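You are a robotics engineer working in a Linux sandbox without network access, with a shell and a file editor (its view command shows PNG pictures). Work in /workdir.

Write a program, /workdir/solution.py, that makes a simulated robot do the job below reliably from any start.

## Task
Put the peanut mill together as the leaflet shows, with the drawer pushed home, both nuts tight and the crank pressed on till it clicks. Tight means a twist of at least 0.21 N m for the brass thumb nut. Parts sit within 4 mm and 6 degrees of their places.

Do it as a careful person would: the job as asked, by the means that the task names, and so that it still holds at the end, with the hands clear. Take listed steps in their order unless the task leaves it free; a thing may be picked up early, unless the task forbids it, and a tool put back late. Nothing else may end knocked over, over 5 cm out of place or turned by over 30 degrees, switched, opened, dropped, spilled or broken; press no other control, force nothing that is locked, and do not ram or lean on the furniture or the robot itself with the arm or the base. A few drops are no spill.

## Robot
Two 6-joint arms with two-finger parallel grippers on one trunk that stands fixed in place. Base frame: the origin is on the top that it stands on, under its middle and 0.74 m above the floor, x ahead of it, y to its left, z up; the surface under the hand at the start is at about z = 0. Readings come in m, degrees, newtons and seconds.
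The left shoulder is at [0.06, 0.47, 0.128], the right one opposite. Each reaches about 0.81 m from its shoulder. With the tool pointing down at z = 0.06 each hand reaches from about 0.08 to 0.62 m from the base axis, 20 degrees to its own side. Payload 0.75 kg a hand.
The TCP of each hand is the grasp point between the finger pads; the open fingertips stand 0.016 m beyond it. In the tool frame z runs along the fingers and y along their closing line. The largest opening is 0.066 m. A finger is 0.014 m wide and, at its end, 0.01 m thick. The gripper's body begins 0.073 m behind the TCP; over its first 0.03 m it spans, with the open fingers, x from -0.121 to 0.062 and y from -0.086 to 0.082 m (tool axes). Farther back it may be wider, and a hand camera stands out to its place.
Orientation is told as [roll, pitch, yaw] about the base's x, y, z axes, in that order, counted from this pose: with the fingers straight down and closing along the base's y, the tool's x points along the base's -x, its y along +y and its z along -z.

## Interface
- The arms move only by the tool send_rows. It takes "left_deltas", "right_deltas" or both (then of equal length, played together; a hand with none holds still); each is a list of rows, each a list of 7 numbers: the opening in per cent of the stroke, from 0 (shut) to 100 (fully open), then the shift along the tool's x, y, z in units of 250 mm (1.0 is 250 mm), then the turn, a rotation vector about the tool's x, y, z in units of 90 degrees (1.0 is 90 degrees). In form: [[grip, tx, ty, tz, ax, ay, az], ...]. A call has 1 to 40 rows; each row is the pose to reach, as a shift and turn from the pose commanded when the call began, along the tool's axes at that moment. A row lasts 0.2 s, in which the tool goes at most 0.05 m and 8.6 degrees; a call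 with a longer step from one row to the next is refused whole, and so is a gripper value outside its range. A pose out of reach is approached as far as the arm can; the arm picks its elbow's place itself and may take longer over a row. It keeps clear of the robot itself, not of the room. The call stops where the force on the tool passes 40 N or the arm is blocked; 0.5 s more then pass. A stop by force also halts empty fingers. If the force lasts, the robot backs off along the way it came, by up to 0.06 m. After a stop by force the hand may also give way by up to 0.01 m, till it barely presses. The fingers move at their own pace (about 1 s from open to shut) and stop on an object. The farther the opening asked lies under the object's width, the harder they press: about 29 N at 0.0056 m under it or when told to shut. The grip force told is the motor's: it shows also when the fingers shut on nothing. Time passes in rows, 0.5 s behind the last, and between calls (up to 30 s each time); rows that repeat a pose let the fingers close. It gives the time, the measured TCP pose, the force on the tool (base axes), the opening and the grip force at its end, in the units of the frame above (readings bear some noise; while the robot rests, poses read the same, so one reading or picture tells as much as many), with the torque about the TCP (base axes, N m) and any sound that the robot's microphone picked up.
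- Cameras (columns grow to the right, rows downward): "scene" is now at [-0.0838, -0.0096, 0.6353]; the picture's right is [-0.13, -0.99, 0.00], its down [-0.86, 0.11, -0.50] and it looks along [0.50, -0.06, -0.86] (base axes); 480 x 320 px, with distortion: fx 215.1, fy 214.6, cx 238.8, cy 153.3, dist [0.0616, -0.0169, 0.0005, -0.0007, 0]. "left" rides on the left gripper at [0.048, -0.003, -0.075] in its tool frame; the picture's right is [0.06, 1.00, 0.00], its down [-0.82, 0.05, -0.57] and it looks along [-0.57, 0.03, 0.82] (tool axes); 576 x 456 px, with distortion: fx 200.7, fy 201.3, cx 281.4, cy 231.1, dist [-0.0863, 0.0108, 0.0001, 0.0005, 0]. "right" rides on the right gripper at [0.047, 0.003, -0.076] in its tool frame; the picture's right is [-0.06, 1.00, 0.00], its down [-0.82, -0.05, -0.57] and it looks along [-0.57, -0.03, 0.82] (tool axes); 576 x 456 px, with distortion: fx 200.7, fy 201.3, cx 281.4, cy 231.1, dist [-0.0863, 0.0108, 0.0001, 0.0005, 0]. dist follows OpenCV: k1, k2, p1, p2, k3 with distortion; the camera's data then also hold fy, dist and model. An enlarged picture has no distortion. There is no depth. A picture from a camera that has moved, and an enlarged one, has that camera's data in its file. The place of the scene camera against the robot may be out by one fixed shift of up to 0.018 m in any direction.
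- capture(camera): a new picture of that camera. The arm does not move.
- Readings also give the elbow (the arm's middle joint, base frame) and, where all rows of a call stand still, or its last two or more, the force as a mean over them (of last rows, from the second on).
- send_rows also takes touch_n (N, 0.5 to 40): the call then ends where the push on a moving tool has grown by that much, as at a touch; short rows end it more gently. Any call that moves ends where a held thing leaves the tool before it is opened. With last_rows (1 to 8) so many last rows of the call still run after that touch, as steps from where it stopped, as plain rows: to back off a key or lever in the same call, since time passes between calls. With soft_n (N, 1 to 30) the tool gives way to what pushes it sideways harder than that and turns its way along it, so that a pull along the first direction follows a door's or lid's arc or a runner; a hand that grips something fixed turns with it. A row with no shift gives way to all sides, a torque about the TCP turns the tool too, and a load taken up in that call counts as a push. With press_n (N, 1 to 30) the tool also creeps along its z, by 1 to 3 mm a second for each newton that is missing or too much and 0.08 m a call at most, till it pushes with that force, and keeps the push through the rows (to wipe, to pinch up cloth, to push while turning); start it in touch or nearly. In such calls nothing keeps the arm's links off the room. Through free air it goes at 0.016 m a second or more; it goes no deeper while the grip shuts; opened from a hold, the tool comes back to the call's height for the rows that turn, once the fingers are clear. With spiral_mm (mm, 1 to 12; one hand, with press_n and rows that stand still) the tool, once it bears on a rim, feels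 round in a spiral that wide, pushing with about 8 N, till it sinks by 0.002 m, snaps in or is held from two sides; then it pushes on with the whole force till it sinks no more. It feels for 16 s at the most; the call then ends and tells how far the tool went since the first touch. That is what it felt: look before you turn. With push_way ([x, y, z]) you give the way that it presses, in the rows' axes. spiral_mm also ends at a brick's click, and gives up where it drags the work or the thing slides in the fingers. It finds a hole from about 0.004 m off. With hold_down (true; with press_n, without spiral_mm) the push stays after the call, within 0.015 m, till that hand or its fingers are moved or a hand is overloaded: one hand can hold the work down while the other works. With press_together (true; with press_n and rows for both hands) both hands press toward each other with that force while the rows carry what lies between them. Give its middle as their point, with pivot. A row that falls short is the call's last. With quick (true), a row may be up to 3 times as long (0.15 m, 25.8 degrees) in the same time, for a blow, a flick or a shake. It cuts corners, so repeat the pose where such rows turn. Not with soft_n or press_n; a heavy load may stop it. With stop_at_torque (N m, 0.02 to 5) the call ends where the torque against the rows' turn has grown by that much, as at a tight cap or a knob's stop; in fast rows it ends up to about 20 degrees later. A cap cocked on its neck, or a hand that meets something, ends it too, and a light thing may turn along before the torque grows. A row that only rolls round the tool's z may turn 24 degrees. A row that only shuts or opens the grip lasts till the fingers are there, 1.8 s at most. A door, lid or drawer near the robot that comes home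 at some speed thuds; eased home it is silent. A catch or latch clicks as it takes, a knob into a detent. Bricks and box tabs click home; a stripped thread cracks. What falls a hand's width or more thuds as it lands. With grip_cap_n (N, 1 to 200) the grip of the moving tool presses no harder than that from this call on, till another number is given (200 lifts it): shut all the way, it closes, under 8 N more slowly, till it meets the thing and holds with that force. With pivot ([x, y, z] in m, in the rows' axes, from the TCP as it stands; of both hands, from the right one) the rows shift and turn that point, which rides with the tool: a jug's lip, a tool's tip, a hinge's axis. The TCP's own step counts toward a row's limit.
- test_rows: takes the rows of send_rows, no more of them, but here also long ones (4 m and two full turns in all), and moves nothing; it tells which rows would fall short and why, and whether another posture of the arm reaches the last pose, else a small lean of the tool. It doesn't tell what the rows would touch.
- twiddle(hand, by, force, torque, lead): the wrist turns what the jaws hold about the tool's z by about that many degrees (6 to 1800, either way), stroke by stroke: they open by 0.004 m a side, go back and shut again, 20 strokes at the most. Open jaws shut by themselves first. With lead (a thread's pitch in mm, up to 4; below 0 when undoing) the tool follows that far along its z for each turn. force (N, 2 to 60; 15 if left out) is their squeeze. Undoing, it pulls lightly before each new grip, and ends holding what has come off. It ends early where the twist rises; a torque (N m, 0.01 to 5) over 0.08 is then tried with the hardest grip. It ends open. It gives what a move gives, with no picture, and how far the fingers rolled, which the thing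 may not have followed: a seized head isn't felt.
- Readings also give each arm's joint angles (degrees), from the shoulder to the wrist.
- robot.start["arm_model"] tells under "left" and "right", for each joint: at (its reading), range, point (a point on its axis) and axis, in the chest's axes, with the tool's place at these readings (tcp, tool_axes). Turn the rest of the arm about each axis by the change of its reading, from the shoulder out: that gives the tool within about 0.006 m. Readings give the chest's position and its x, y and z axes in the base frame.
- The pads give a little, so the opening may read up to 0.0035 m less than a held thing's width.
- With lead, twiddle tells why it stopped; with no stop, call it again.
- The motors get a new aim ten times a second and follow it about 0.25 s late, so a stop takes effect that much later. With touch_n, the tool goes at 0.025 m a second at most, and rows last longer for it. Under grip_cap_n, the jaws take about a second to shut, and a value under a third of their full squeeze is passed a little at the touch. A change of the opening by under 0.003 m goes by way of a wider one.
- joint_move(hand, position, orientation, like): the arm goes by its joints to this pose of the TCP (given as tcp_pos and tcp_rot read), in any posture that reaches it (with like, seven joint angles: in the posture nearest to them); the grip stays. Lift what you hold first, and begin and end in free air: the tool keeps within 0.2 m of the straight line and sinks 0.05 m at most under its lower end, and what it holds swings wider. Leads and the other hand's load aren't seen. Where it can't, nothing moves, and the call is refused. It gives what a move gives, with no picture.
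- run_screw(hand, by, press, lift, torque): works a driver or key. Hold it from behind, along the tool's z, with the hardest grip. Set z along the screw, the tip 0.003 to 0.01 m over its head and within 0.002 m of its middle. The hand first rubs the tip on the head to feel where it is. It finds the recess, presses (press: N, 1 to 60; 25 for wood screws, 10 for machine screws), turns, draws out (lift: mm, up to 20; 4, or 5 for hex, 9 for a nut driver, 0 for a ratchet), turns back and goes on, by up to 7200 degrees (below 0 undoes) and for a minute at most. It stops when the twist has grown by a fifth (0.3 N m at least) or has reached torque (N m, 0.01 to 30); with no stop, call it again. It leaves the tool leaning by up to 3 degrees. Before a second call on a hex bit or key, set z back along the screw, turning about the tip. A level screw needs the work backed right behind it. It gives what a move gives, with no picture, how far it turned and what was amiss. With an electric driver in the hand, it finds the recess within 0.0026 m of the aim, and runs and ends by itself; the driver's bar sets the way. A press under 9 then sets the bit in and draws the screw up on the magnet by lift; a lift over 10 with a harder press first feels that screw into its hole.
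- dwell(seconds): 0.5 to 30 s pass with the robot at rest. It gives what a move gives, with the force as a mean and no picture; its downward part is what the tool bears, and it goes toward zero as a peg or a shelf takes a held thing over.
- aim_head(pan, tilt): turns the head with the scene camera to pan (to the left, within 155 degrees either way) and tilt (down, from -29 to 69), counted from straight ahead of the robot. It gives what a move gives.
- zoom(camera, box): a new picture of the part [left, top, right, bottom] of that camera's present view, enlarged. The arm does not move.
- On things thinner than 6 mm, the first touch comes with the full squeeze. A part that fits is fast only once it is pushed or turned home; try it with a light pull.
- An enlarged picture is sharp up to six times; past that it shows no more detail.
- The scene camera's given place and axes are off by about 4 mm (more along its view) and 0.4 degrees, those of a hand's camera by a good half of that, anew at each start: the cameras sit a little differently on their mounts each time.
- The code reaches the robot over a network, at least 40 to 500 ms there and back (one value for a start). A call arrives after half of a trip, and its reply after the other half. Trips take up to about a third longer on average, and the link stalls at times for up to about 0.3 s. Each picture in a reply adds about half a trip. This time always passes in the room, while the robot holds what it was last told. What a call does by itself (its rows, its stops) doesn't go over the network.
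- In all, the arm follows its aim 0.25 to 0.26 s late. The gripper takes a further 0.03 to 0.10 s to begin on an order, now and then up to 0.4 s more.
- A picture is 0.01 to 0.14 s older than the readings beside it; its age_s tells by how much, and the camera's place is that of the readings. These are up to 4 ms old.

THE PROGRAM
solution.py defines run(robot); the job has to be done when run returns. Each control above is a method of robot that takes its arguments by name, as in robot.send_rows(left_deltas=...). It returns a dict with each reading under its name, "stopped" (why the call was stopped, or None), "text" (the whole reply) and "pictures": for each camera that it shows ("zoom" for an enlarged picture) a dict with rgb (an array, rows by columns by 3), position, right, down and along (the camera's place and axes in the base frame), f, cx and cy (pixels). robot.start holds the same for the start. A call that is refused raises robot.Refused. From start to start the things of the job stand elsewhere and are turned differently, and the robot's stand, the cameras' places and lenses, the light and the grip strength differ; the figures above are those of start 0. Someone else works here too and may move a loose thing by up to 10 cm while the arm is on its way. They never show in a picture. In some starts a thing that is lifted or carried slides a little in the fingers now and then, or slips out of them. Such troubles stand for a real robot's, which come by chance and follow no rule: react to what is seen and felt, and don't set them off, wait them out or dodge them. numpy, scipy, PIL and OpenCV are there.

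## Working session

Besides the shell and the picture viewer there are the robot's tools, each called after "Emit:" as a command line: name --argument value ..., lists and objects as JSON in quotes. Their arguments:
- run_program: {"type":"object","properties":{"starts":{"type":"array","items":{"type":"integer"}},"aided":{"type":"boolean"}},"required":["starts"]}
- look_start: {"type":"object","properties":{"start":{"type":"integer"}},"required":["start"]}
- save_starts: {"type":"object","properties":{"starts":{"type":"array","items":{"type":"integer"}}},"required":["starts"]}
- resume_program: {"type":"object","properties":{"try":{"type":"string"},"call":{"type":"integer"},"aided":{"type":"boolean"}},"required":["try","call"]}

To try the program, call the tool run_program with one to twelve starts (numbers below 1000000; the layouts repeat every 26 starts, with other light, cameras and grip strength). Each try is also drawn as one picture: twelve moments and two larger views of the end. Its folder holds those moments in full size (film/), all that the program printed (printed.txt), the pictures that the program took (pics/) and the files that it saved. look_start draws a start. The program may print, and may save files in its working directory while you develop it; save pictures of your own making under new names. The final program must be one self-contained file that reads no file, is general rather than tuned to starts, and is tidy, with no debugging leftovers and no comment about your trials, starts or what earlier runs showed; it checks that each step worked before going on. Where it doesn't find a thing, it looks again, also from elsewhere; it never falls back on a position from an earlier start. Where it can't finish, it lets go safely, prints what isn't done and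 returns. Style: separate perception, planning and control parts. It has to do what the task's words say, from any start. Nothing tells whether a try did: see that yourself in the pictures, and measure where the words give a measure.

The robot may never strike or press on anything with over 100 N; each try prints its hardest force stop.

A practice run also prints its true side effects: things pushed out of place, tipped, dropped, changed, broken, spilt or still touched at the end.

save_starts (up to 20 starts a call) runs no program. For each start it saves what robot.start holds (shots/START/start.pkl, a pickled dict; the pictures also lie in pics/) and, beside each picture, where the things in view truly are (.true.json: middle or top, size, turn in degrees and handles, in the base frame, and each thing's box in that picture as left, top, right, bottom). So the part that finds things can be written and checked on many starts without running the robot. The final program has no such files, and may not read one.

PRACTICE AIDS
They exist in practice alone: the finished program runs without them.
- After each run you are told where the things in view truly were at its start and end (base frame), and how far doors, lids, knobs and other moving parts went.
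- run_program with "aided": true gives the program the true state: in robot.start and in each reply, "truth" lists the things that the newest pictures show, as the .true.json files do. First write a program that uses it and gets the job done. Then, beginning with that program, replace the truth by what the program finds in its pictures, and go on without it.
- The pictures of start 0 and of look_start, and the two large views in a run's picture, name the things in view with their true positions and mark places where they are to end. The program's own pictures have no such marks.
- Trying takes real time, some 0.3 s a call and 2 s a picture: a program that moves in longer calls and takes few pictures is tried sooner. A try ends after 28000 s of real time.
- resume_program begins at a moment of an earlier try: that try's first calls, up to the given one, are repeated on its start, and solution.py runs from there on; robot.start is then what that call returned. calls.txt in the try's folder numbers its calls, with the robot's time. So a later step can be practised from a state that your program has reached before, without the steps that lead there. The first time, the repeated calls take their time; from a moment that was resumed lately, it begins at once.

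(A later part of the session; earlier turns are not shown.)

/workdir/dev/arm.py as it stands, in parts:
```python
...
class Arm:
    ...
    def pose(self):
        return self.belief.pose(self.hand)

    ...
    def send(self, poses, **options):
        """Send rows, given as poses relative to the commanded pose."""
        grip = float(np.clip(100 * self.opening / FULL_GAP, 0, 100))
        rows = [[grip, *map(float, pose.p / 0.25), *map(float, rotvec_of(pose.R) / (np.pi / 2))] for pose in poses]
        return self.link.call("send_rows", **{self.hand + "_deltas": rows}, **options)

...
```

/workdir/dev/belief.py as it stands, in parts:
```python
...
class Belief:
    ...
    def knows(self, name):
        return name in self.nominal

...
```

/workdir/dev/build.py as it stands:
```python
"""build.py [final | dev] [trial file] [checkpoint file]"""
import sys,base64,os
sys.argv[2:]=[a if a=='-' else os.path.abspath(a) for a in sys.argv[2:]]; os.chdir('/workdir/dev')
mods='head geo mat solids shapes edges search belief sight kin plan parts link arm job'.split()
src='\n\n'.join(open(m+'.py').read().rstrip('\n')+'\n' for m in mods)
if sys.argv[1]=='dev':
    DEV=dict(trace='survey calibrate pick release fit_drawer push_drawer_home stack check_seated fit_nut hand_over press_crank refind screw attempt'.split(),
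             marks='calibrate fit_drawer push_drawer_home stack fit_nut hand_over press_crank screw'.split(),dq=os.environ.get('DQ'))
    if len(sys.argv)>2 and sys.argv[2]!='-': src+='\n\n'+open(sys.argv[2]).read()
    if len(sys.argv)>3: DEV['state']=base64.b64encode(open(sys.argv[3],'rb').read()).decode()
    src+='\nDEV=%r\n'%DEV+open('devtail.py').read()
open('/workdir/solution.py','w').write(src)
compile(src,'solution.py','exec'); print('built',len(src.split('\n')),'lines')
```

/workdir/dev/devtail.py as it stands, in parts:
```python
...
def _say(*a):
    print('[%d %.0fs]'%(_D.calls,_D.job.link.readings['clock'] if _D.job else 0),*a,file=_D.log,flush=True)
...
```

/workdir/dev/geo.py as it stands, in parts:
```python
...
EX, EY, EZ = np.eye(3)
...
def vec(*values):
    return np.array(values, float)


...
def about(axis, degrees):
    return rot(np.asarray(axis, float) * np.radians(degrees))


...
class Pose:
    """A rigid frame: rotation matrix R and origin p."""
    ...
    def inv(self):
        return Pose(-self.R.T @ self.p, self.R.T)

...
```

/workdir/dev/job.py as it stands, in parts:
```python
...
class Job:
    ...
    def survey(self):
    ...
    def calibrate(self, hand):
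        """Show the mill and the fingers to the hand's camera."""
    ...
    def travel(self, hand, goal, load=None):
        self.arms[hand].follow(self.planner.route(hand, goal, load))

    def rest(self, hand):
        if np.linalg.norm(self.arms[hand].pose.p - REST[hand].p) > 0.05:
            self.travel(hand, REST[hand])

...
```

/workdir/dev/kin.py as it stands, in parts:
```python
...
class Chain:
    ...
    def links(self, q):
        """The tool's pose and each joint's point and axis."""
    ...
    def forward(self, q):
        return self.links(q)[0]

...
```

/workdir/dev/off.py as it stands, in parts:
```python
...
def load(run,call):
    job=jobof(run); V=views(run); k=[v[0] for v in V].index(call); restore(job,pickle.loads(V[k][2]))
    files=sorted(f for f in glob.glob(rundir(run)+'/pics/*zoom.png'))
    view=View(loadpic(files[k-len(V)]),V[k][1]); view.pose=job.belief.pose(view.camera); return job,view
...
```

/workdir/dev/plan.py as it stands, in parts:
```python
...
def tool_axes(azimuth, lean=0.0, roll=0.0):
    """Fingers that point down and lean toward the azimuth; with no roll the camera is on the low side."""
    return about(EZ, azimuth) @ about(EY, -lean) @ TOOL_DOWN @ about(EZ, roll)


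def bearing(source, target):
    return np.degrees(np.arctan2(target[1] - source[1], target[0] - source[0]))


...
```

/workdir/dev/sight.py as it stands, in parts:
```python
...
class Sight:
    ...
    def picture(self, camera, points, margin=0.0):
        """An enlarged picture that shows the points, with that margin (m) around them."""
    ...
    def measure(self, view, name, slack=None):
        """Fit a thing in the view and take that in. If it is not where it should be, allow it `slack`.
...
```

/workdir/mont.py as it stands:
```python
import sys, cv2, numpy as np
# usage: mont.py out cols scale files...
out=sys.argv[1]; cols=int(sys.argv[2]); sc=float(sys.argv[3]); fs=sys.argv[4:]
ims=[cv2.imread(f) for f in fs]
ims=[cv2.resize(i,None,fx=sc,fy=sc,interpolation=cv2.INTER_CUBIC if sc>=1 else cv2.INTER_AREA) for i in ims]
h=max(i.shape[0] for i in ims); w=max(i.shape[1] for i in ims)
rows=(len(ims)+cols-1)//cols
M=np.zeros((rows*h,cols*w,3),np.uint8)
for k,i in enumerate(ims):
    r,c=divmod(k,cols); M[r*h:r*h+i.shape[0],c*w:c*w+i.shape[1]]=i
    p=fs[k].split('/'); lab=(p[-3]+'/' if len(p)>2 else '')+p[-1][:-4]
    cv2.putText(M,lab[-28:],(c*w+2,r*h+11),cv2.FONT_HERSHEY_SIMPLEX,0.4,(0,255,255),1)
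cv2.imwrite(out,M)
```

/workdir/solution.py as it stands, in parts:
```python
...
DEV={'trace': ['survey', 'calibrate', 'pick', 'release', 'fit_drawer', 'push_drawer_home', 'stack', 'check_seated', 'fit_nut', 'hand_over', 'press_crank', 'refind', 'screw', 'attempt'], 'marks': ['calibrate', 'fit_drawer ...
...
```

```bash
cd /workdir/runs/012_start0; grep dq log.txt | sed 's/  */ /g; s/\[ /[/g; s/ to \[[^]]*\]//; s/gap [0-9.]* //' | awk '{print}' | sed 's/\] \[[^]]*\] F/] F/' | cut -c1-170; grep -o "it sank.*" log.txt | head -1
```

```text
[50 157s] move r 380.4 err [-0.8 -2.6 -4.6] F [-2. -8. -2.] dq [0.44 0.22 0.47 -1.11 0.42 0.24] [0.33 0.49 0.43 0.14 0.2 0.22]
[52 167s] move r 282.0 err [1.8 -2.3 -2.2] F [0. 1. 3.] dq [-0.19 0.08 0.46 -0.01 -0.12 0.04] [0.34 0.49 0.42 0.14 0.2 0.22]
[54 170s] move r 16.2 err [0.1 0.8 -0.4] F [-0. 1. 2.] dq [0.13 -0.02 0.19 -0.48 -0.38 0.66] [0.39 0.49 0.42 0.14 0.1 0.22]
[56 174s] move r 26.7 err [0.5 1. 1. ] F [-0. 1. 4.] dq [-0.21 0.08 -0.4 0.22 0.37 -0.05] [0.36 0.49 0.42 0.14 0.15 0.22]
[57 176s] move r 1.6 err [0.1 0. -0.2] F [-1. 4. -1.] dq [-0.01 0.09 -0.07 0. 0.09 0.11] [0.36 0.53 0.42 0.14 0.16 0.22]
[59 180s] move r 30.0 err [-0.7 -1.2 -1.1] F [0. 0. -6.] dq [0.08 -0.04 0.25 0.18 -0.19 0.37] [0.35 0.51 0.52 0.1 0.19 0.33]
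[60 190s] move r 309.7 err [-0.2 -1.1 0. ] F [0. 1. 0.] dq [-0.17 -0.36 0.65 0.53 -0.52 -1.27] [0.35 0.52 0.52 0.1 0.18 0.33]
[63 198s] move r 15.8 err [0.8 0.9 -0.6] F [1. 1. 1.] dq [-0.07 0.34 -0.48 0.07 0.29 0.02] [0.37 0.51 0.52 0.11 0.18 0.32]
[66 204s] move r 2.3 err [0.1 -0. -4.6] F [2. 3. 0.] dq [0.08 0.5 -0.07 -0.32 0.06 0.33] [0.36 0.51 0.52 0.08 0.18 0.27]
[69 211s] move r T 4.8 err [0.5 1.6 4.1] F [0. 0. 5.] dq [0.09 -0.05 -0.64 -0.31 0.39 0.32] [0.36 0.51 0.52 0.08 0.18 0.27]
[75 240s] move r 45.0 err [0.7 -0. 3.9] F [2. 6. 0.] dq [-0.02 -0.36 -0.07 -0.16 0.01 0.07] [0.36 0.46 0.52 0.09 0.19 0.27]
[78 253s] move r 390.5 err [-3. 2.9 -1.4] F [1. -0. 2.] dq [-0.8 -0.34 1.18 1.93 -0.47 -1.45] [0.35 0.47 0.51 0.08 0.18 0.27]
[80 257s] move r 19.9 err [-1.5 1.8 0.4] F [1. -1. 2.] dq [0.83 -0.05 -0.08 0.01 -0.02 -0.09] [0.14 0.47 0.51 0.09 0.18 0.3 ]
[82 261s] move r 32.5 err [1. 1.8 1.4] F [1. -0. 3.] dq [0.34 0.25 -0.5 0.05 0.22 -0.23] [0.14 0.46 0.51 0.08 0.18 0.26]
[83 263s] move r 2.5 err [0.5 1.4 1.5] F [2. 0. -0.] dq [0.36 -0.21 -0.24 0.03 0.02 -0.12] [0.22 0.37 0.51 0.08 0.18 0.29]
[84 264s] move r 2.1 err [-0.7 0. -0.9] F [0. -0. 2.] dq [0.09 0.16 0.13 0.06 -0.11 0.05] [0.24 0.34 0.51 0.08 0.18 0.28]
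[86 268s] move r 30.0 err [-0.1 -1.1 0.6] F [-1. 0. -5.] dq [-0.23 -0.23 0.01 -0.15 0.24 -0.13] [0.22 0.31 0.51 0.07 0.11 0.29]
[87 277s] move r 409.4 err [1.3 -0.1 3.7] F [-3. -8. -5.] dq [0.36 -0.14 -0.4 -1.6 0.23 1.58] [0.22 0.31 0.51 0.06 0.11 0.28]
[90 284s] move r 17.5 err [-0.6 1.2 -2.9] F [1. 4. 1.] dq [0.19 0.44 -0.23 -0.3 0.11 0.36] [0.29 0.44 0.6 0.13 0.15 0.38]
[93 290s] move r 3.3 err [-0.8 -0.1 -5.3] F [1. 6. -0.] dq [0.06 0.37 0.23 0.05 0. -0.12] [0.3 0.52 0.56 0.12 0.15 0.37]
[96 296s] move r T 3.9 err [0.6 -0.5 -3.4] F [0. 3. 1.] dq [-0.13 0.19 0.26 0.2 -0.11 0.29] [0.3 0.52 0.56 0.12 0.15 0.37]
[110 374s] move r 55.0 err [-16.2 1.7 -14.2] F [2. 6. 0.] dq [1.53 0.95 0.6 0.77 0.58 0.05] [0.27 0.56 0.55 0.1 0.13 0.36]
[113 384s] move r 330.0 err [0.3 -0.4 4.6] F [2. 4. 0.] dq [0.06 -1.14 0.01 -0.38 0.1 -0.36] [0.27 0.54 0.55 0.11 0.13 0.36]
[115 389s] move r 24.7 err [0.2 -1.3 -3.7] F [0. -0. 1.] dq [-0.47 0.72 0.15 0.58 -0.09 -1.27] [0.44 0.24 0.55 0.1 0.1 0.36]
[116 390s] move r 3.9 err [2.1 2.6 2.6] F [0. -1. -3.] dq [-0.09 0.31 -0.72 0.36 0.27 -0.04] [0.45 0.33 0.25 0.19 0.09 0.37]
[117 392s] move r 4.2 err [0. 0.8 0.8] F [3. 3. 0.] dq [0.06 -0.03 -0.11 0.16 0.03 0.17] [0.45 0.33 0.27 0.22 0.1 0.34]
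[119 396s] move r 30.6 err [-0.8 0.3 0. ] F [-1. -0. 3.] dq [-0.03 -0.06 0.07 0.61 0.07 -0.42] [0.45 0.33 0.26 0.18 0.1 0.31]
[121 399s] move r 30.0 err [-2.5 -1.1 -2.8] F [1. -1. -6.] dq [0.39 0.14 0.31 -0.49 0.07 0.34] [0.44 0.35 0.3 0.14 0.09 0.27]
[122 409s] move r 345.9 err [-0.2 0.8 -4.8] F [-1. -8. -5.] dq [0.16 0.14 0.68 -0.34 -0.62 0.66] [0.44 0.35 0.31 0.14 0.09 0.27]
[125 421s] move r 13.1 err [2.4 0.8 2.2] F [2. 4. 1.] dq [-0.27 0.47 -1.18 0.13 0.63 0.23] [0.38 0.46 0.58 0.13 0.17 0.27]
[128 432s] move r 5.1 err [-0.2 0.2 -1.6] F [1. 6. 2.] dq [0.01 0.1 0.12 0.04 -0.06 -0.3 ] [0.38 0.48 0.57 0.13 0.16 0.27]
[131 438s] move r T 8.1 err [0.4 0.9 -8.1] F [4. 9. 2.] dq [0.01 0.5 0.65 -0.07 -0.49 -0.1 ] [0.38 0.48 0.57 0.13 0.16 0.27]
[132 443s] move r 65.4 err [0.8 0.5 -2.6] F [1. 5. 4.] dq [-0.01 0.32 -0.03 -0.17 -0.11 0.05] [0.38 0.45 0.57 0.13 0.16 0.27]
[135 451s] move r 4.5 err [-1.1 -0.6 -1.8] F [-1. 1. 1.] dq [0.04 -0.22 0.71 0.16 -0.58 -0.15] [0.38 0.49 0.56 0.11 0.16 0.25]
[138 461s] move r 4.4 err [1. 0.8 -4.9] F [2. 6. 2.] dq [-0.04 0.5 0.09 -0.14 -0.31 0.2 ] [0.38 0.51 0.56 0.1 0.16 0.24]
[141 471s] move r T 6.3 err [-0.1 0.3 7.7] F [-1. 1. 11.] dq [-0.09 -0.4 -0.76 0.31 0.71 -0.26] [0.38 0.51 0.56 0.1 0.16 0.24]
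[155 559s] move r 50.0 err [-3.5 2.7 -9.9] F [1. 4. -1.] dq [0.43 1.39 -0.45 0.11 0.48 0.21] [0.37 0.53 0.55 0.1 0.13 0.25]
it sank and bears again, or is held from two sides; the commanded pose is now the measured one the right tool went since the first touch: [-0.0015, -0.0034, -0.0097] / stopped in row 5 (right hand): it sank and bears again, or is held from two sides; the commanded pose is now the measured one
```

```bash
cd /workdir/runs/012_start0; python3 ../../mont.py /tmp/m.png 2 0.9 v136.jpg v137.jpg v156.jpg v091.jpg
```

```text
(no output)
```

View /tmp/m.png

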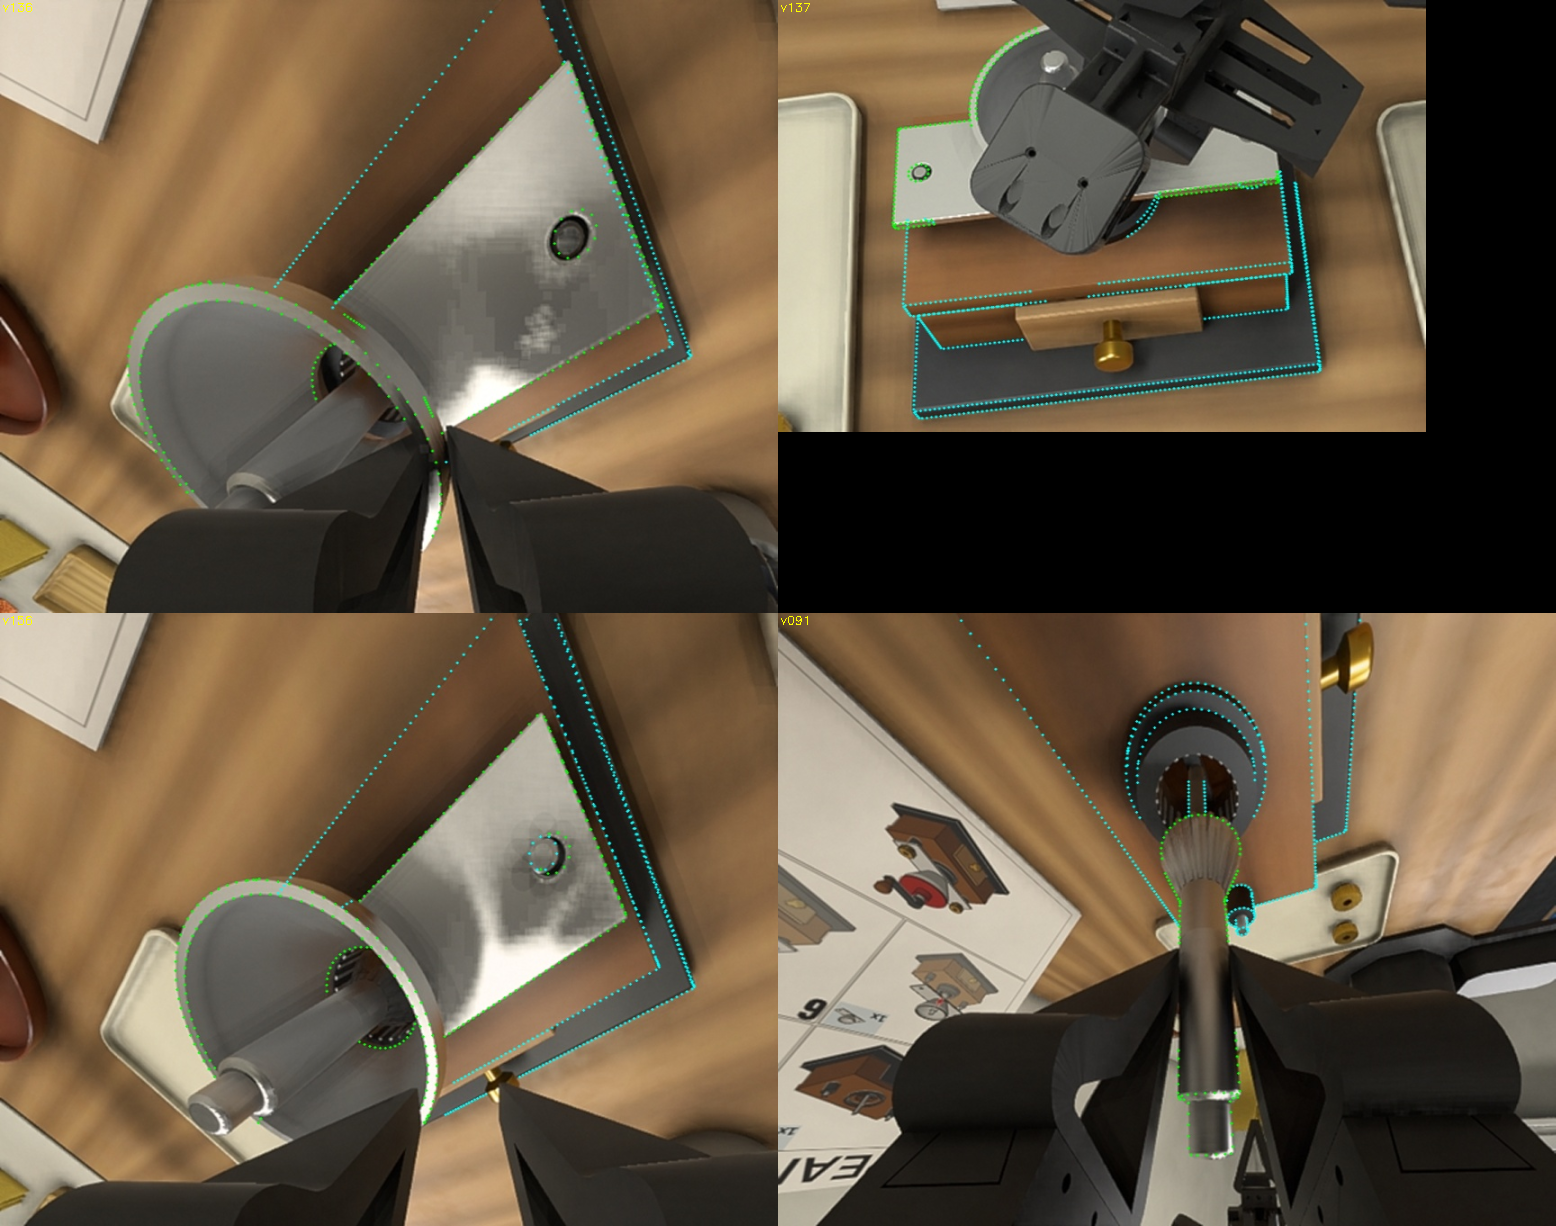

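```bash
cd /workdir/dev; cat calib.py cal_body.py | cut -c1-220; python3 - <<'EOF'
import json,glob
for t in json.load(open(glob.glob('/workdir/shots/0/**/*scene.true.json',recursive=True)[0])):
    if isinstance(t,dict) and any(k in t['name'] for k in ('mill','ring','spindle','cover','nut')): print({k:v for k,v in t.items() if k not in('box','centre')})
EOF
```

```text
exec(open('/workdir/dev/dv.py').read())
def gen(solids, eye_local, counts):
    it=iter(counts); pcs=[p for s in solids for p in s.outline(eye_local, lambda l: next(it))]
    return np.concatenate([p for p,_ in pcs])
def calibrate(make, dims, free, groups, reaches=(5,4,3,3,2,2), ground=None, sig=3.0):
    """groups: list of dict(views, pose, others, prior)"""
    dims=dict(dims); nf=len(free); d0=np.array([dims[k] for k in free],float)
    for reach in reaches:
        rows=[];offs=[];ws=[]; solids=make(dims); pert=[make({**dims,k:dims[k]+0.02}) for k in free]
        for gi,g in enumerate(groups):
            pose=g['pose']
            for v in g['views']:
                t=Thing(solids,pose); o=Outline(v,t,g.get('others',()),ground)
                if len(o)<3: continue
                uv,n,found,val=o.search(pose,reach)
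                eye=pose.inv()(v.pose.p); pixel=max(np.linalg.norm(pose.p-v.pose.p),0.06)/v.f[0]; counts=[]
                def cnt(l): counts.append(int(np.clip(l/(pixel*6.0),3,90))); return counts[-1]
                [p for s in solids for p in s.outline(eye,cnt)]
                J=np.zeros((len(o),nf+6*len(groups)))
                for j,ps in enumerate(pert):
                    try: J[:,j]=np.sum((v.project(pose(gen(ps,eye,counts)[o.index]))-uv)*n,1)/0.02
                    except Exception: pass
                J[:,:nf][np.abs(J[:,:nf])>50]=0
                J[:,nf+6*gi:nf+6*gi+6]=pose_jacobian(v,pose(o.local),n,pose.p)
                rows.append(J);offs.append(found);ws.append(o.weight*val**2/(val**2+EDGE_STEP**2))
        J,offs,ws=map(np.concatenate,(rows,offs,ws)); step=np.zeros(J.shape[1])
        K=np.diag(np.r_[np.ones(nf)/sig**2,np.tile([1/.02**2]*3+[1/.1**2]*3,len(groups))])
        drift=np.r_[np.array([dims[k] for k in free])-d0,np.zeros(6*len(groups))]
        for sc in (1,.6,.4,.3,.3,.3,.3):
            w=ws/(1+((offs-J@step)/max(reach*sc,.7))**2)**2/2.0**2
            H=(J.T*w)@J+K; step=np.linalg.solve(H,J.T@(w*offs)-K@drift)
        for j,k in enumerate(free): dims[k]+=step[j]
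        for gi,g in enumerate(groups): g['pose']=g['pose'].nudged(step[nf+6*gi:nf+6*gi+6])
        sup=np.sum(ws*(np.abs(offs-J@step)<1.3))/len(ws)
    sd=np.sqrt(np.diag(np.linalg.inv(H)))
    print('support %.2f'%sup, ', '.join('%s=%.2f(%.2f)'%(k,dims[k],sd[j]) for j,k in enumerate(free)))
    return dims
def fingers(T,gap):
    out=[]
    g=gap*500
    for s in(-1,1):
        out.append(Block([(x,s*(g+y),z) for x,y,z in [(-8,-1,20),(12,-1,20),(-8,4,20),(12,4,20),(-18,-1,-70),(20,-1,-70),(-18,30,-30),(20,30,-30),(-18,40,-70),(20,40,-70)]],FINGER))
    return Thing(out,T)
exec(open('/workdir/dev/calib.py').read())
def make(d):
    S=[box((d['cx']-80,d['cx']+80),(-110,110),(0,d['hb']),IRON),
       box((d['tx0'],d['tx1']),(-d['ty'],d['ty']),(d['tz0'],d['tz']),WALNUT)]
    for s in(-1,1):
        S.append(box((d['lx0'],d['lx1']),(s*d['ly0'],s*d['ly1']),(d['hb'],d['tz0']),WALNUT))
        S.append(Lathe([(d['pr'],d['tz']),(d['pr'],d['pz']),(0,d['pz'])],IRON,(0,s*d['sy'],0)))
        S.append(Lathe([(d['sr'],d['pz']),(d['sr'],d['sz']-1.5),(d['sr']-1.5,d['sz']),(0,d['sz'])],CHROME,(0,s*d['sy'],0)))
    S.append(Lathe([(d['ro'],d['tz']),(d['ro'],d['rz']),(d['ri'],d['rz']),(d['ri'],d['tz'])],IRON))
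    S.append(Lathe([(d['pin'],d['tz']),(d['pin'],d['top']-2),(d['pin']-2,d['top']),(0,d['top'])],CHROME,rims=(1,2)))
    return S
dims=dict(cx=-17,hb=10,tx0=-54,tx1=54,ty=98,tz=70,tz0=58,lx0=-50,lx1=50,ly0=42,ly1=95,pr=10,pz=92,sy=80,sr=4,sz=110,ro=35,ri=29,rz=77,pin=4,top=125)
if __name__=='__main__':
    L=loadlog('runs/004_start0'); S=shots(L)[:7]
    G=[];ims=[]
    for h,r,pics in S:
        T=readpose(r,h); vs=[View(p) for p in pics]
        c=Pose(T.p)*Pose((0,0,0),T.R@about(EZ,-4.7)@T.R.T)*Pose(-T.p)
        P0=c*Pose((0.235,0.069,0))
        F=fingers(T,0.066)
        f=hunt_pose(vs[:1],Thing(make(dims),P0),spread(8,2,2),[F])
        f=fit_pose(vs[:2],Thing(make(dims),f.pose),spread(8,2,2),[F]); print(f.support,f.count,f.pose.p*1000,np.degrees(rotvec_of(f.pose.R)))
        G.append(dict(views=vs[:2],pose=f.pose,others=[F]))
    free=[k for k in dims]
    dims=calibrate(make,dims,free,G,reaches=(12,10,8,6,5,4,3,3))
    pickle.dump((dims,[g['pose'] for g in G]),open('/tmp/body.pkl','wb'))
    tile([draw(g['views'][1],[Thing(make(dims),g['pose'])],g['others']) for g in G[:7] if g is not G[3]],3,'/tmp/a.png')
```

```bash
cd /workdir; python3 - <<'EOF'
import json,glob
f=sorted(glob.glob('/workdir/shots/*/pics/*scene.true.json'))[0]; T=json.load(open(f)); T=T if isinstance(T,list) else list(T.values())[-1]
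for t in T:
    if any(k in t['name'] for k in ('mill','ring','spindle','cover','nut')): print({k:v for k,v in t.items() if k not in('box','centre')})
EOF
cat > /tmp/tr.py <<'EOF'
def trial(robot):
    job=Job(robot); rec=[]
    if not job.belief.knows('body'): job.survey()
    mill=job.belief.pose('body')
    def cyc(arm):
        q0=arm.aim.copy(); out=[]
        for v in (1,-1,1,-1,0):
            q=q0+np.radians(1.3*v)*vec(1,-1,1,1,-1,1)
            o=arm.chain.forward(arm.aim).inv()
            arm.send([o*arm.chain.forward(x) for x in np.linspace(arm.aim,q,4)[1:]]); arm.aim=q; out.append(q-arm.angles)
        arm.sense[:]=vec(1,-1,1,1,-1,1)
        rec.append((arm.hand,q0,np.array(out),arm.chain.links(q0)[1],arm.chain.forward(q0).p)); _pk.dump(rec,open('rec.pkl','wb'))
    job.rest('right')
    for hand in ('left','right'):
        arm=job.arms[hand]; az=bearing(arm.chain.shoulder,mill.p)
        if DEV.get('state') is None: job.calibrate(hand)
        side=1 if hand=='left' else -1; up=0.05 if DEV.get('state') else 0
        for off,lean,roll,z in (((-0.05,0),15,0,.19),((-0.09,0),0,-80,.17),((-0.09,0),0,80,.17),((-0.12,0.05),25,0,.13),((-0.14,-0.07),0,-45,.15)):
            P=Pose(mill.p+about(EZ,az)@vec(*off,z+up),tool_axes(az,lean,roll))
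            try: job.travel(hand,P)
            except Trouble as e: _say(e); continue
            cyc(arm)
            v=job.sight.picture(hand,mill(vec((0,0,.2 if up else .12),(0,.1,.1),(0,-.1,.1),(.05,0,.07),(-.06,0,.03))),0.01); job.sight.measure(v,'body')
        for p,lean in (((0.05,0.2,0.16),0),((0.22,0.3,0.18),20),((0.14,0.28,0.3),20)):
            p=vec(*p)*vec(1,side,1)
            try: job.travel(hand,Pose(p,tool_axes(bearing(arm.chain.shoulder,p),lean))); cyc(arm)
            except Trouble as e: _say(e)
        job.rest(hand)
    v=job.sight.picture('scene',mill(vec((0,0,.2 if up else .12),(0,.1,.1),(0,-.1,.1),(.05,0,.07),(-.09,0,.0))),0.01); job.sight.measure(v,'body')
EOF
python3 dev/build.py dev /tmp/tr.py runs/012_start0/ck157.bin
```

```text
{'name': 'peanut mill body', 'size': [0.22, 0.16, 0.125], 'yaw': -90.0, 'tilt': 0, 'foot_top_z': [0.0, 0.125]}
{'name': 'mill drawer', 'size': [0.094, 0.129, 0.045], 'yaw': -88.0, 'tilt': 0, 'foot_top_z': [0.004, 0.049]}
{'name': 'grinding ring', 'size': [0.056, 0.056, 0.022], 'yaw': -88.0, 'tilt': 0, 'foot_top_z': [0.004, 0.026]}
{'name': 'grinding spindle', 'size': [0.035, 0.035, 0.118], 'yaw': -88.0, 'tilt': 0, 'foot_top_z': [0.004, 0.122]}
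{'name': 'mill hopper', 'size': [0.19, 0.091, 0.055], 'yaw': -88.0, 'tilt': 0, 'foot_top_z': [0.004, 0.059]}
{'name': 'hopper cover', 'size': [0.094, 0.094, 0.026], 'yaw': -88.0, 'tilt': 0, 'foot_top_z': [0.004, 0.03]}
{'name': 'brass thumb nut', 'size': [0.028, 0.028, 0.018], 'yaw': -88.0, 'tilt': 0, 'foot_top_z': [0.004, 0.022]}
{'name': 'brass thumb nut', 'size': [0.028, 0.028, 0.018], 'yaw': -88.0, 'tilt': 0, 'foot_top_z': [0.004, 0.022]}
{'name': 'mill crank', 'size': [0.096, 0.026, 0.054], 'yaw': -88.0, 'tilt': 0, 'foot_top_z': [0.004, 0.058]}
{'name': 'peanut mill leaflet', 'size': [0.42, 0.193, 0.265], 'yaw': -92.0, 'tilt': 0, 'foot_top_z': [0.0, 0.265]}
{'name': 'mill parts tray', 'size': [0.27, 0.31, 0.034], 'yaw': -88.0, 'tilt': 0, 'foot_top_z': [0.0, 0.034]}
built 1629 lines
```

Emit:
resume_program --try "012_start0" --call 157

```text
start 0: the program ran to its end; ended at 757 s after 110 calls; force stops 0; side effects: none; picture: runs/013_start0/film.png
truly, at the start (base frame, m): peanut mill body middle [0.223, 0.069, 0.063], turned -90.0 degrees; mill drawer middle [0.256, 0.291, 0.027], turned -88.0 degrees; grinding ring middle [0.053, -0.169, 0.015], turned -88.0 degrees; grinding spindle middle [0.157, -0.315, 0.063], turned -88.0 degrees; mill hopper middle [0.253, -0.221, 0.032], turned -88.0 degrees; hopper cover middle [0.152, -0.195, 0.017], turned -88.0 degrees; brass thumb nut middle [0.138, 0.319, 0.013], turned -88.0 degrees; brass thumb nut middle [0.14, 0.255, 0.013], turned -88.0 degrees; mill crank middle [0.065, -0.286, 0.031], turned -88.0 degrees; finished pastry roll middle [0.465, 0.44, 0.014], turned -87.0 degrees; small brown tray middle [0.495, 0.44, 0.011], turned -90.0 degrees; finished pastry roll middle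 [0.523, 0.44, 0.014], turned -94.0 degrees; peanut mill leaflet middle [0.507, -0.04, 0.133], turned -92.0 degrees; mill parts tray middle [0.153, -0.235, 0.017], turned -88.0 degrees; drawer tray middle [0.224, 0.289, 0.007], turned -88.0 degrees; large pastry sheet middle [0.444, -0.42, 0.016]
truly, at the end (base frame, m): peanut mill body middle [0.223, 0.069, 0.063], turned -90.0 degrees; mill drawer middle [0.21, 0.067, 0.037], turned -90.0 degrees; grinding ring middle [0.233, 0.069, 0.085], turned -9.0 degrees; grinding spindle middle [0.233, 0.068, 0.135], turned -179.0 degrees; mill hopper middle [0.24, 0.066, 0.128], turned -112.0 degrees; hopper cover middle [0.152, -0.195, 0.017], turned -88.0 degrees; brass thumb nut middle [0.138, 0.319, 0.013], turned -88.0 degrees; brass thumb nut middle [0.14, 0.255, 0.013], turned -88.0 degrees; mill crank middle [0.066, -0.285, 0.031], turned -88.0 degrees; drawer tray middle [0.224, 0.289, 0.007], turned -88.0 degrees; finished pastry roll middle [0.465, 0.44, 0.014], turned -87.0 degrees; mill parts tray middle [0.154, -0.235, 0.017], turned -88.0 degrees; large pastry sheet middle [0.444, -0.42, 0.016]; small brown tray middle [0.495, 0.44, 0.011], turned -90.0 degrees; blue pastry board middle [0.48, -0.42, 0.008], turned -90.0 degrees; finished pastry roll middle [0.523, 0.44, 0.014], turned -94.0 degrees
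```

```bash
cd /workdir/runs/013_start0; sed 's/  */ /g; s/\[ /[/g' log.txt | cut -c1-150; python3 - <<'EOF'
import pickle,numpy as np
np.set_printoptions(suppress=True,precision=2,linewidth=200,formatter={'float':lambda x:'%5.2f'%x})
s=np.array([1,-1,1,1,-1,1])
for h,q,o,pts,p in pickle.load(open('rec.pkl','rb')):
    o=np.degrees(o); band=(o[0]+o[2]-o[1]-o[3])/4*s; sag=o[:4].mean(0)
    r=lambda a,b: np.hypot(*(a-b)[:2])
    print(h[0],'reach %.2f elbowx %.2f wristx %.2f'%(r(p,pts[0]),r(pts[2],pts[0]),r(pts[4],pts[0])),'band',band,'sag',sag)
EOF
python3 ../../mont.py /tmp/m.png 4 0.5 v*.jpg
```

```text
[158 534s] move r 392.6 to [300. -360. 240.] err [41.4 7.8 -7.1] [1.9 -0.4 4.7] F [-0. 0. -3.] gap 20.1
[159 539s] move l 302.7 to [219. 113. 240.] err [0.9 0.3 -5.6] [1.1 -0.6 0.1] F [-2. 5. -3.] gap 66.2
[165 547s] see left body OK 0.71/463 moved [-0.6 -1.8 0. ] [-0.1 -0. -0.1] f407 1.9s
[166 554s] move l 46.5 to [202. 150. 220.] err [-0.7 -0.4 0.7] [-0. 0.2 -0.2] F [0. -1. 2.] gap 66.2
[172 561s] see left body OK 0.61/519 moved [-0.9 0.7 -0.8] [0.1 0.2 0.2] f443 1.7s
[173 571s] move l 6.6 to [202. 150. 220.] err [0.2 0.4 0.3] [-0.3 -0.3 0. ] F [0. -2. 0.] gap 66.2
[179 578s] see left body OK 0.65/247 moved [-3.7 -1. -0.8] [-0. 0.3 -0.3] f558 1.8s
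[180 585s] move l 70.2 to [236. 198. 180.] err [-0.3 -0.5 0.9] [-0.6 0.2 0.3] F [2. -4. 2.] gap 66.2
[186 593s] see left body OK 0.57/200 moved [0.3 -1.9 1.4] [-0.3 -0.1 0.1] f489 1.5s
[187 599s] move l 126.1 to [118. 167. 200.] err [-0.6 0.3 -2.5] [0.8 -0.1 -0.3] F [1. 4. -3.] gap 66.2
[193 606s] see left body OK 0.79/410 moved [0.4 -1. 0.7] [-0.1 -0.1 -0. ] f502 1.8s
[194 613s] move l 85.9 to [50. 200. 160.] err [1.2 -1. -0.7] [-0. 0. 0.4] F [-1. -4. 2.] gap 66.2
[200 624s] move l 198.0 to [220. 300. 180.] err [-0.8 -2.2 4.8] [-1. -0.6 -0.5] F [1. -3. 2.] gap 66.2
[206 635s] move l 142.4 to [140. 280. 300.] err [-1.6 -0. -4.6] [0.9 -0.1 0.1] F [0. 2. -3.] gap 66.2
[212 646s] move l 210.8 to [300. 400. 240.] err [1.4 -1.9 3.8] [-1.5 -0.2 -0.2] F [-4. 0. -4.] gap 66.2
[213 651s] move r 392.9 to [223. 20. 240.] err [-11.3 -32. 30.2] [0.7 0.2 -0. ] F [-2. -7. -3.] gap 20.1
[219 659s] see right body OK 0.89/457 moved [0.5 0.9 -0.8] [0. 0. -0.] f533 2.0s
[220 666s] move r 46.2 to [211. -18. 220.] err [3.8 1.6 3.1] [-0.3 -2. -0.8] F [0. -3. -0.] gap 20.1
[226 673s] see right body OK 0.60/165 moved [-0.7 0.4 0.8] [0.1 0. 0. ] f618 1.6s
[227 683s] move r 8.4 to [211. -18. 220.] err [-2.8 -2.6 3.9] [0.3 0.1 0.3] F [3. 6. 2.] gap 20.1
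[233 690s] see right body OK 0.61/469 moved [0.9 -0.5 -0.4] [-0.1 -0.1 -0.1] f477 1.7s
[234 698s] move r 74.5 to [154. -30. 180.] err [2.2 -7.2 -0.6] [1. 2.2 1. ] F [1. 7. -0.] gap 20.1
[240 705s] see right body OK 0.69/325 moved [0.4 0.4 0.6] [0.1 -0. -0. ] f512 1.3s
[241 711s] move r 118.6 to [261. -87. 200.] err [9.5 12.7 -4.4] [-2.3 -3.4 -2.5] F [-4. -5. -3.] gap 20.1
[247 718s] see right body OK 0.72/49 moved [-1.2 0.1 0.1] [0. 0.1 0.1] f470 1.4s
[248 725s] move r 262.5 to [50. -200. 160.] err [22.5 -26. -6. ] [0.6 -0.9 1. ] F [1. 4. 2.] gap 20.1
[254 735s] move r 167.8 to [220. -300. 180.] err [19.3 24.6 -0.2] [3.1 4.2 0.3] F [-1. 0. 1.] gap 20.1
[260 746s] move r 157.5 to [140. -280. 300.] err [19.9 -31.4 -7.8] [1.5 -0.5 -3.7] F [0. 0. -4.] gap 20.1
[266 756s] move r 158.6 to [300. -360. 240.] err [4.3 51. 5.3] [-6.6 -5.5 -0.1] F [-4. -2. -2.] gap 20.1
[267 756s] see scene body OK 0.74/843 moved [0. 0. -0.] [0. 0. -0.] f1012 0.8s
[267 756s] === checkpoint 267 end offsets [-0.8 -0.2 -0.1 0.1 -0.3 -6.3] [0.1 -0. 0. -1.5 -0.6 0.7]
[267 756s] real time 234
l reach 0.39 elbowx 0.04 wristx 0.34 band [ 0.22  0.63  0.62  0.27  0.29  0.15] sag [-0.26 -0.45 -0.37  0.91 -0.01 -0.27]
l reach 0.35 elbowx 0.05 wristx 0.35 band [ 0.28  0.53  0.48  0.15  0.19  0.23] sag [-0.23 -0.44 -0.22  0.73  0.07 -0.16]
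l reach 0.35 elbowx 0.05 wristx 0.35 band [ 0.23  0.52  0.50  0.33  0.15  0.14] sag [-0.43 -0.39 -0.43  0.98  0.15 -0.41]
l reach 0.32 elbowx 0.05 wristx 0.24 band [ 0.25  0.44  0.52  0.31  0.19  0.12] sag [-0.20 -0.11 -0.42  0.88  0.23 -0.34]
l reach 0.31 elbowx 0.01 wristx 0.31 band [ 0.29  0.61  0.59  0.14  0.24  0.29] sag [-0.42 -0.45 -0.37  1.06  0.05 -0.43]
l reach 0.27 elbowx 0.02 wristx 0.27 band [ 0.38  0.42  0.45  0.12  0.08  0.41] sag [-0.38 -0.41 -0.56  1.13  0.09 -0.66]
l reach 0.23 elbowx 0.14 wristx 0.16 band [ 0.31  0.28  0.52  0.25  0.12  0.27] sag [-0.18  0.03 -0.42  0.65  0.30 -0.06]
l reach 0.21 elbowx 0.14 wristx 0.14 band [ 0.24  0.28  0.52  0.26  0.19  0.19] sag [-1.41  0.05 -0.53  1.37  0.10 -0.98]
r reach 0.48 elbowx 0.14 wristx 0.43 band [ 0.42  0.37  0.02  0.07  0.14  0.42] sag [ 2.60 -0.71  0.10 -2.04  0.90  7.16]
r reach 0.47 elbowx 0.18 wristx 0.48 band [ 0.38  0.41 -0.02  0.12  0.09  0.44] sag [ 1.81 -1.33  1.06 -0.23  0.76  6.50]
r reach 0.46 elbowx 0.17 wristx 0.46 band [ 0.36  0.29 -0.26  0.11 -0.01  0.46] sag [ 2.01 -1.41  1.23 -0.31  0.44  6.66]
r reach 0.44 elbowx 0.06 wristx 0.36 band [ 0.41  0.27  0.03 -0.10  0.08  0.54] sag [ 3.91  0.07 -1.06 -4.57  1.57 10.61]
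r reach 0.43 elbowx 0.14 wristx 0.44 band [ 0.37  0.35 -0.08  0.18  0.02  0.28] sag [ 2.18 -2.71  3.09 -0.40  0.51  7.06]
r reach 0.25 elbowx 0.04 wristx 0.26 band [ 0.56  0.18  0.33  0.02  0.56  0.63] sag [ 7.24  2.66 -3.44  0.53  1.82 12.04]
r reach 0.24 elbowx 0.12 wristx 0.17 band [ 0.83  0.26  0.36 -0.32  0.56  1.05] sag [10.20 -5.63  1.87 -6.69  3.21 17.15]
r reach 0.18 elbowx 0.17 wristx 0.11 band [ 1.39  0.01  0.27 -0.61  0.87  1.44] sag [23.68 -0.34 -1.76 -10.78  3.29 26.43]
```

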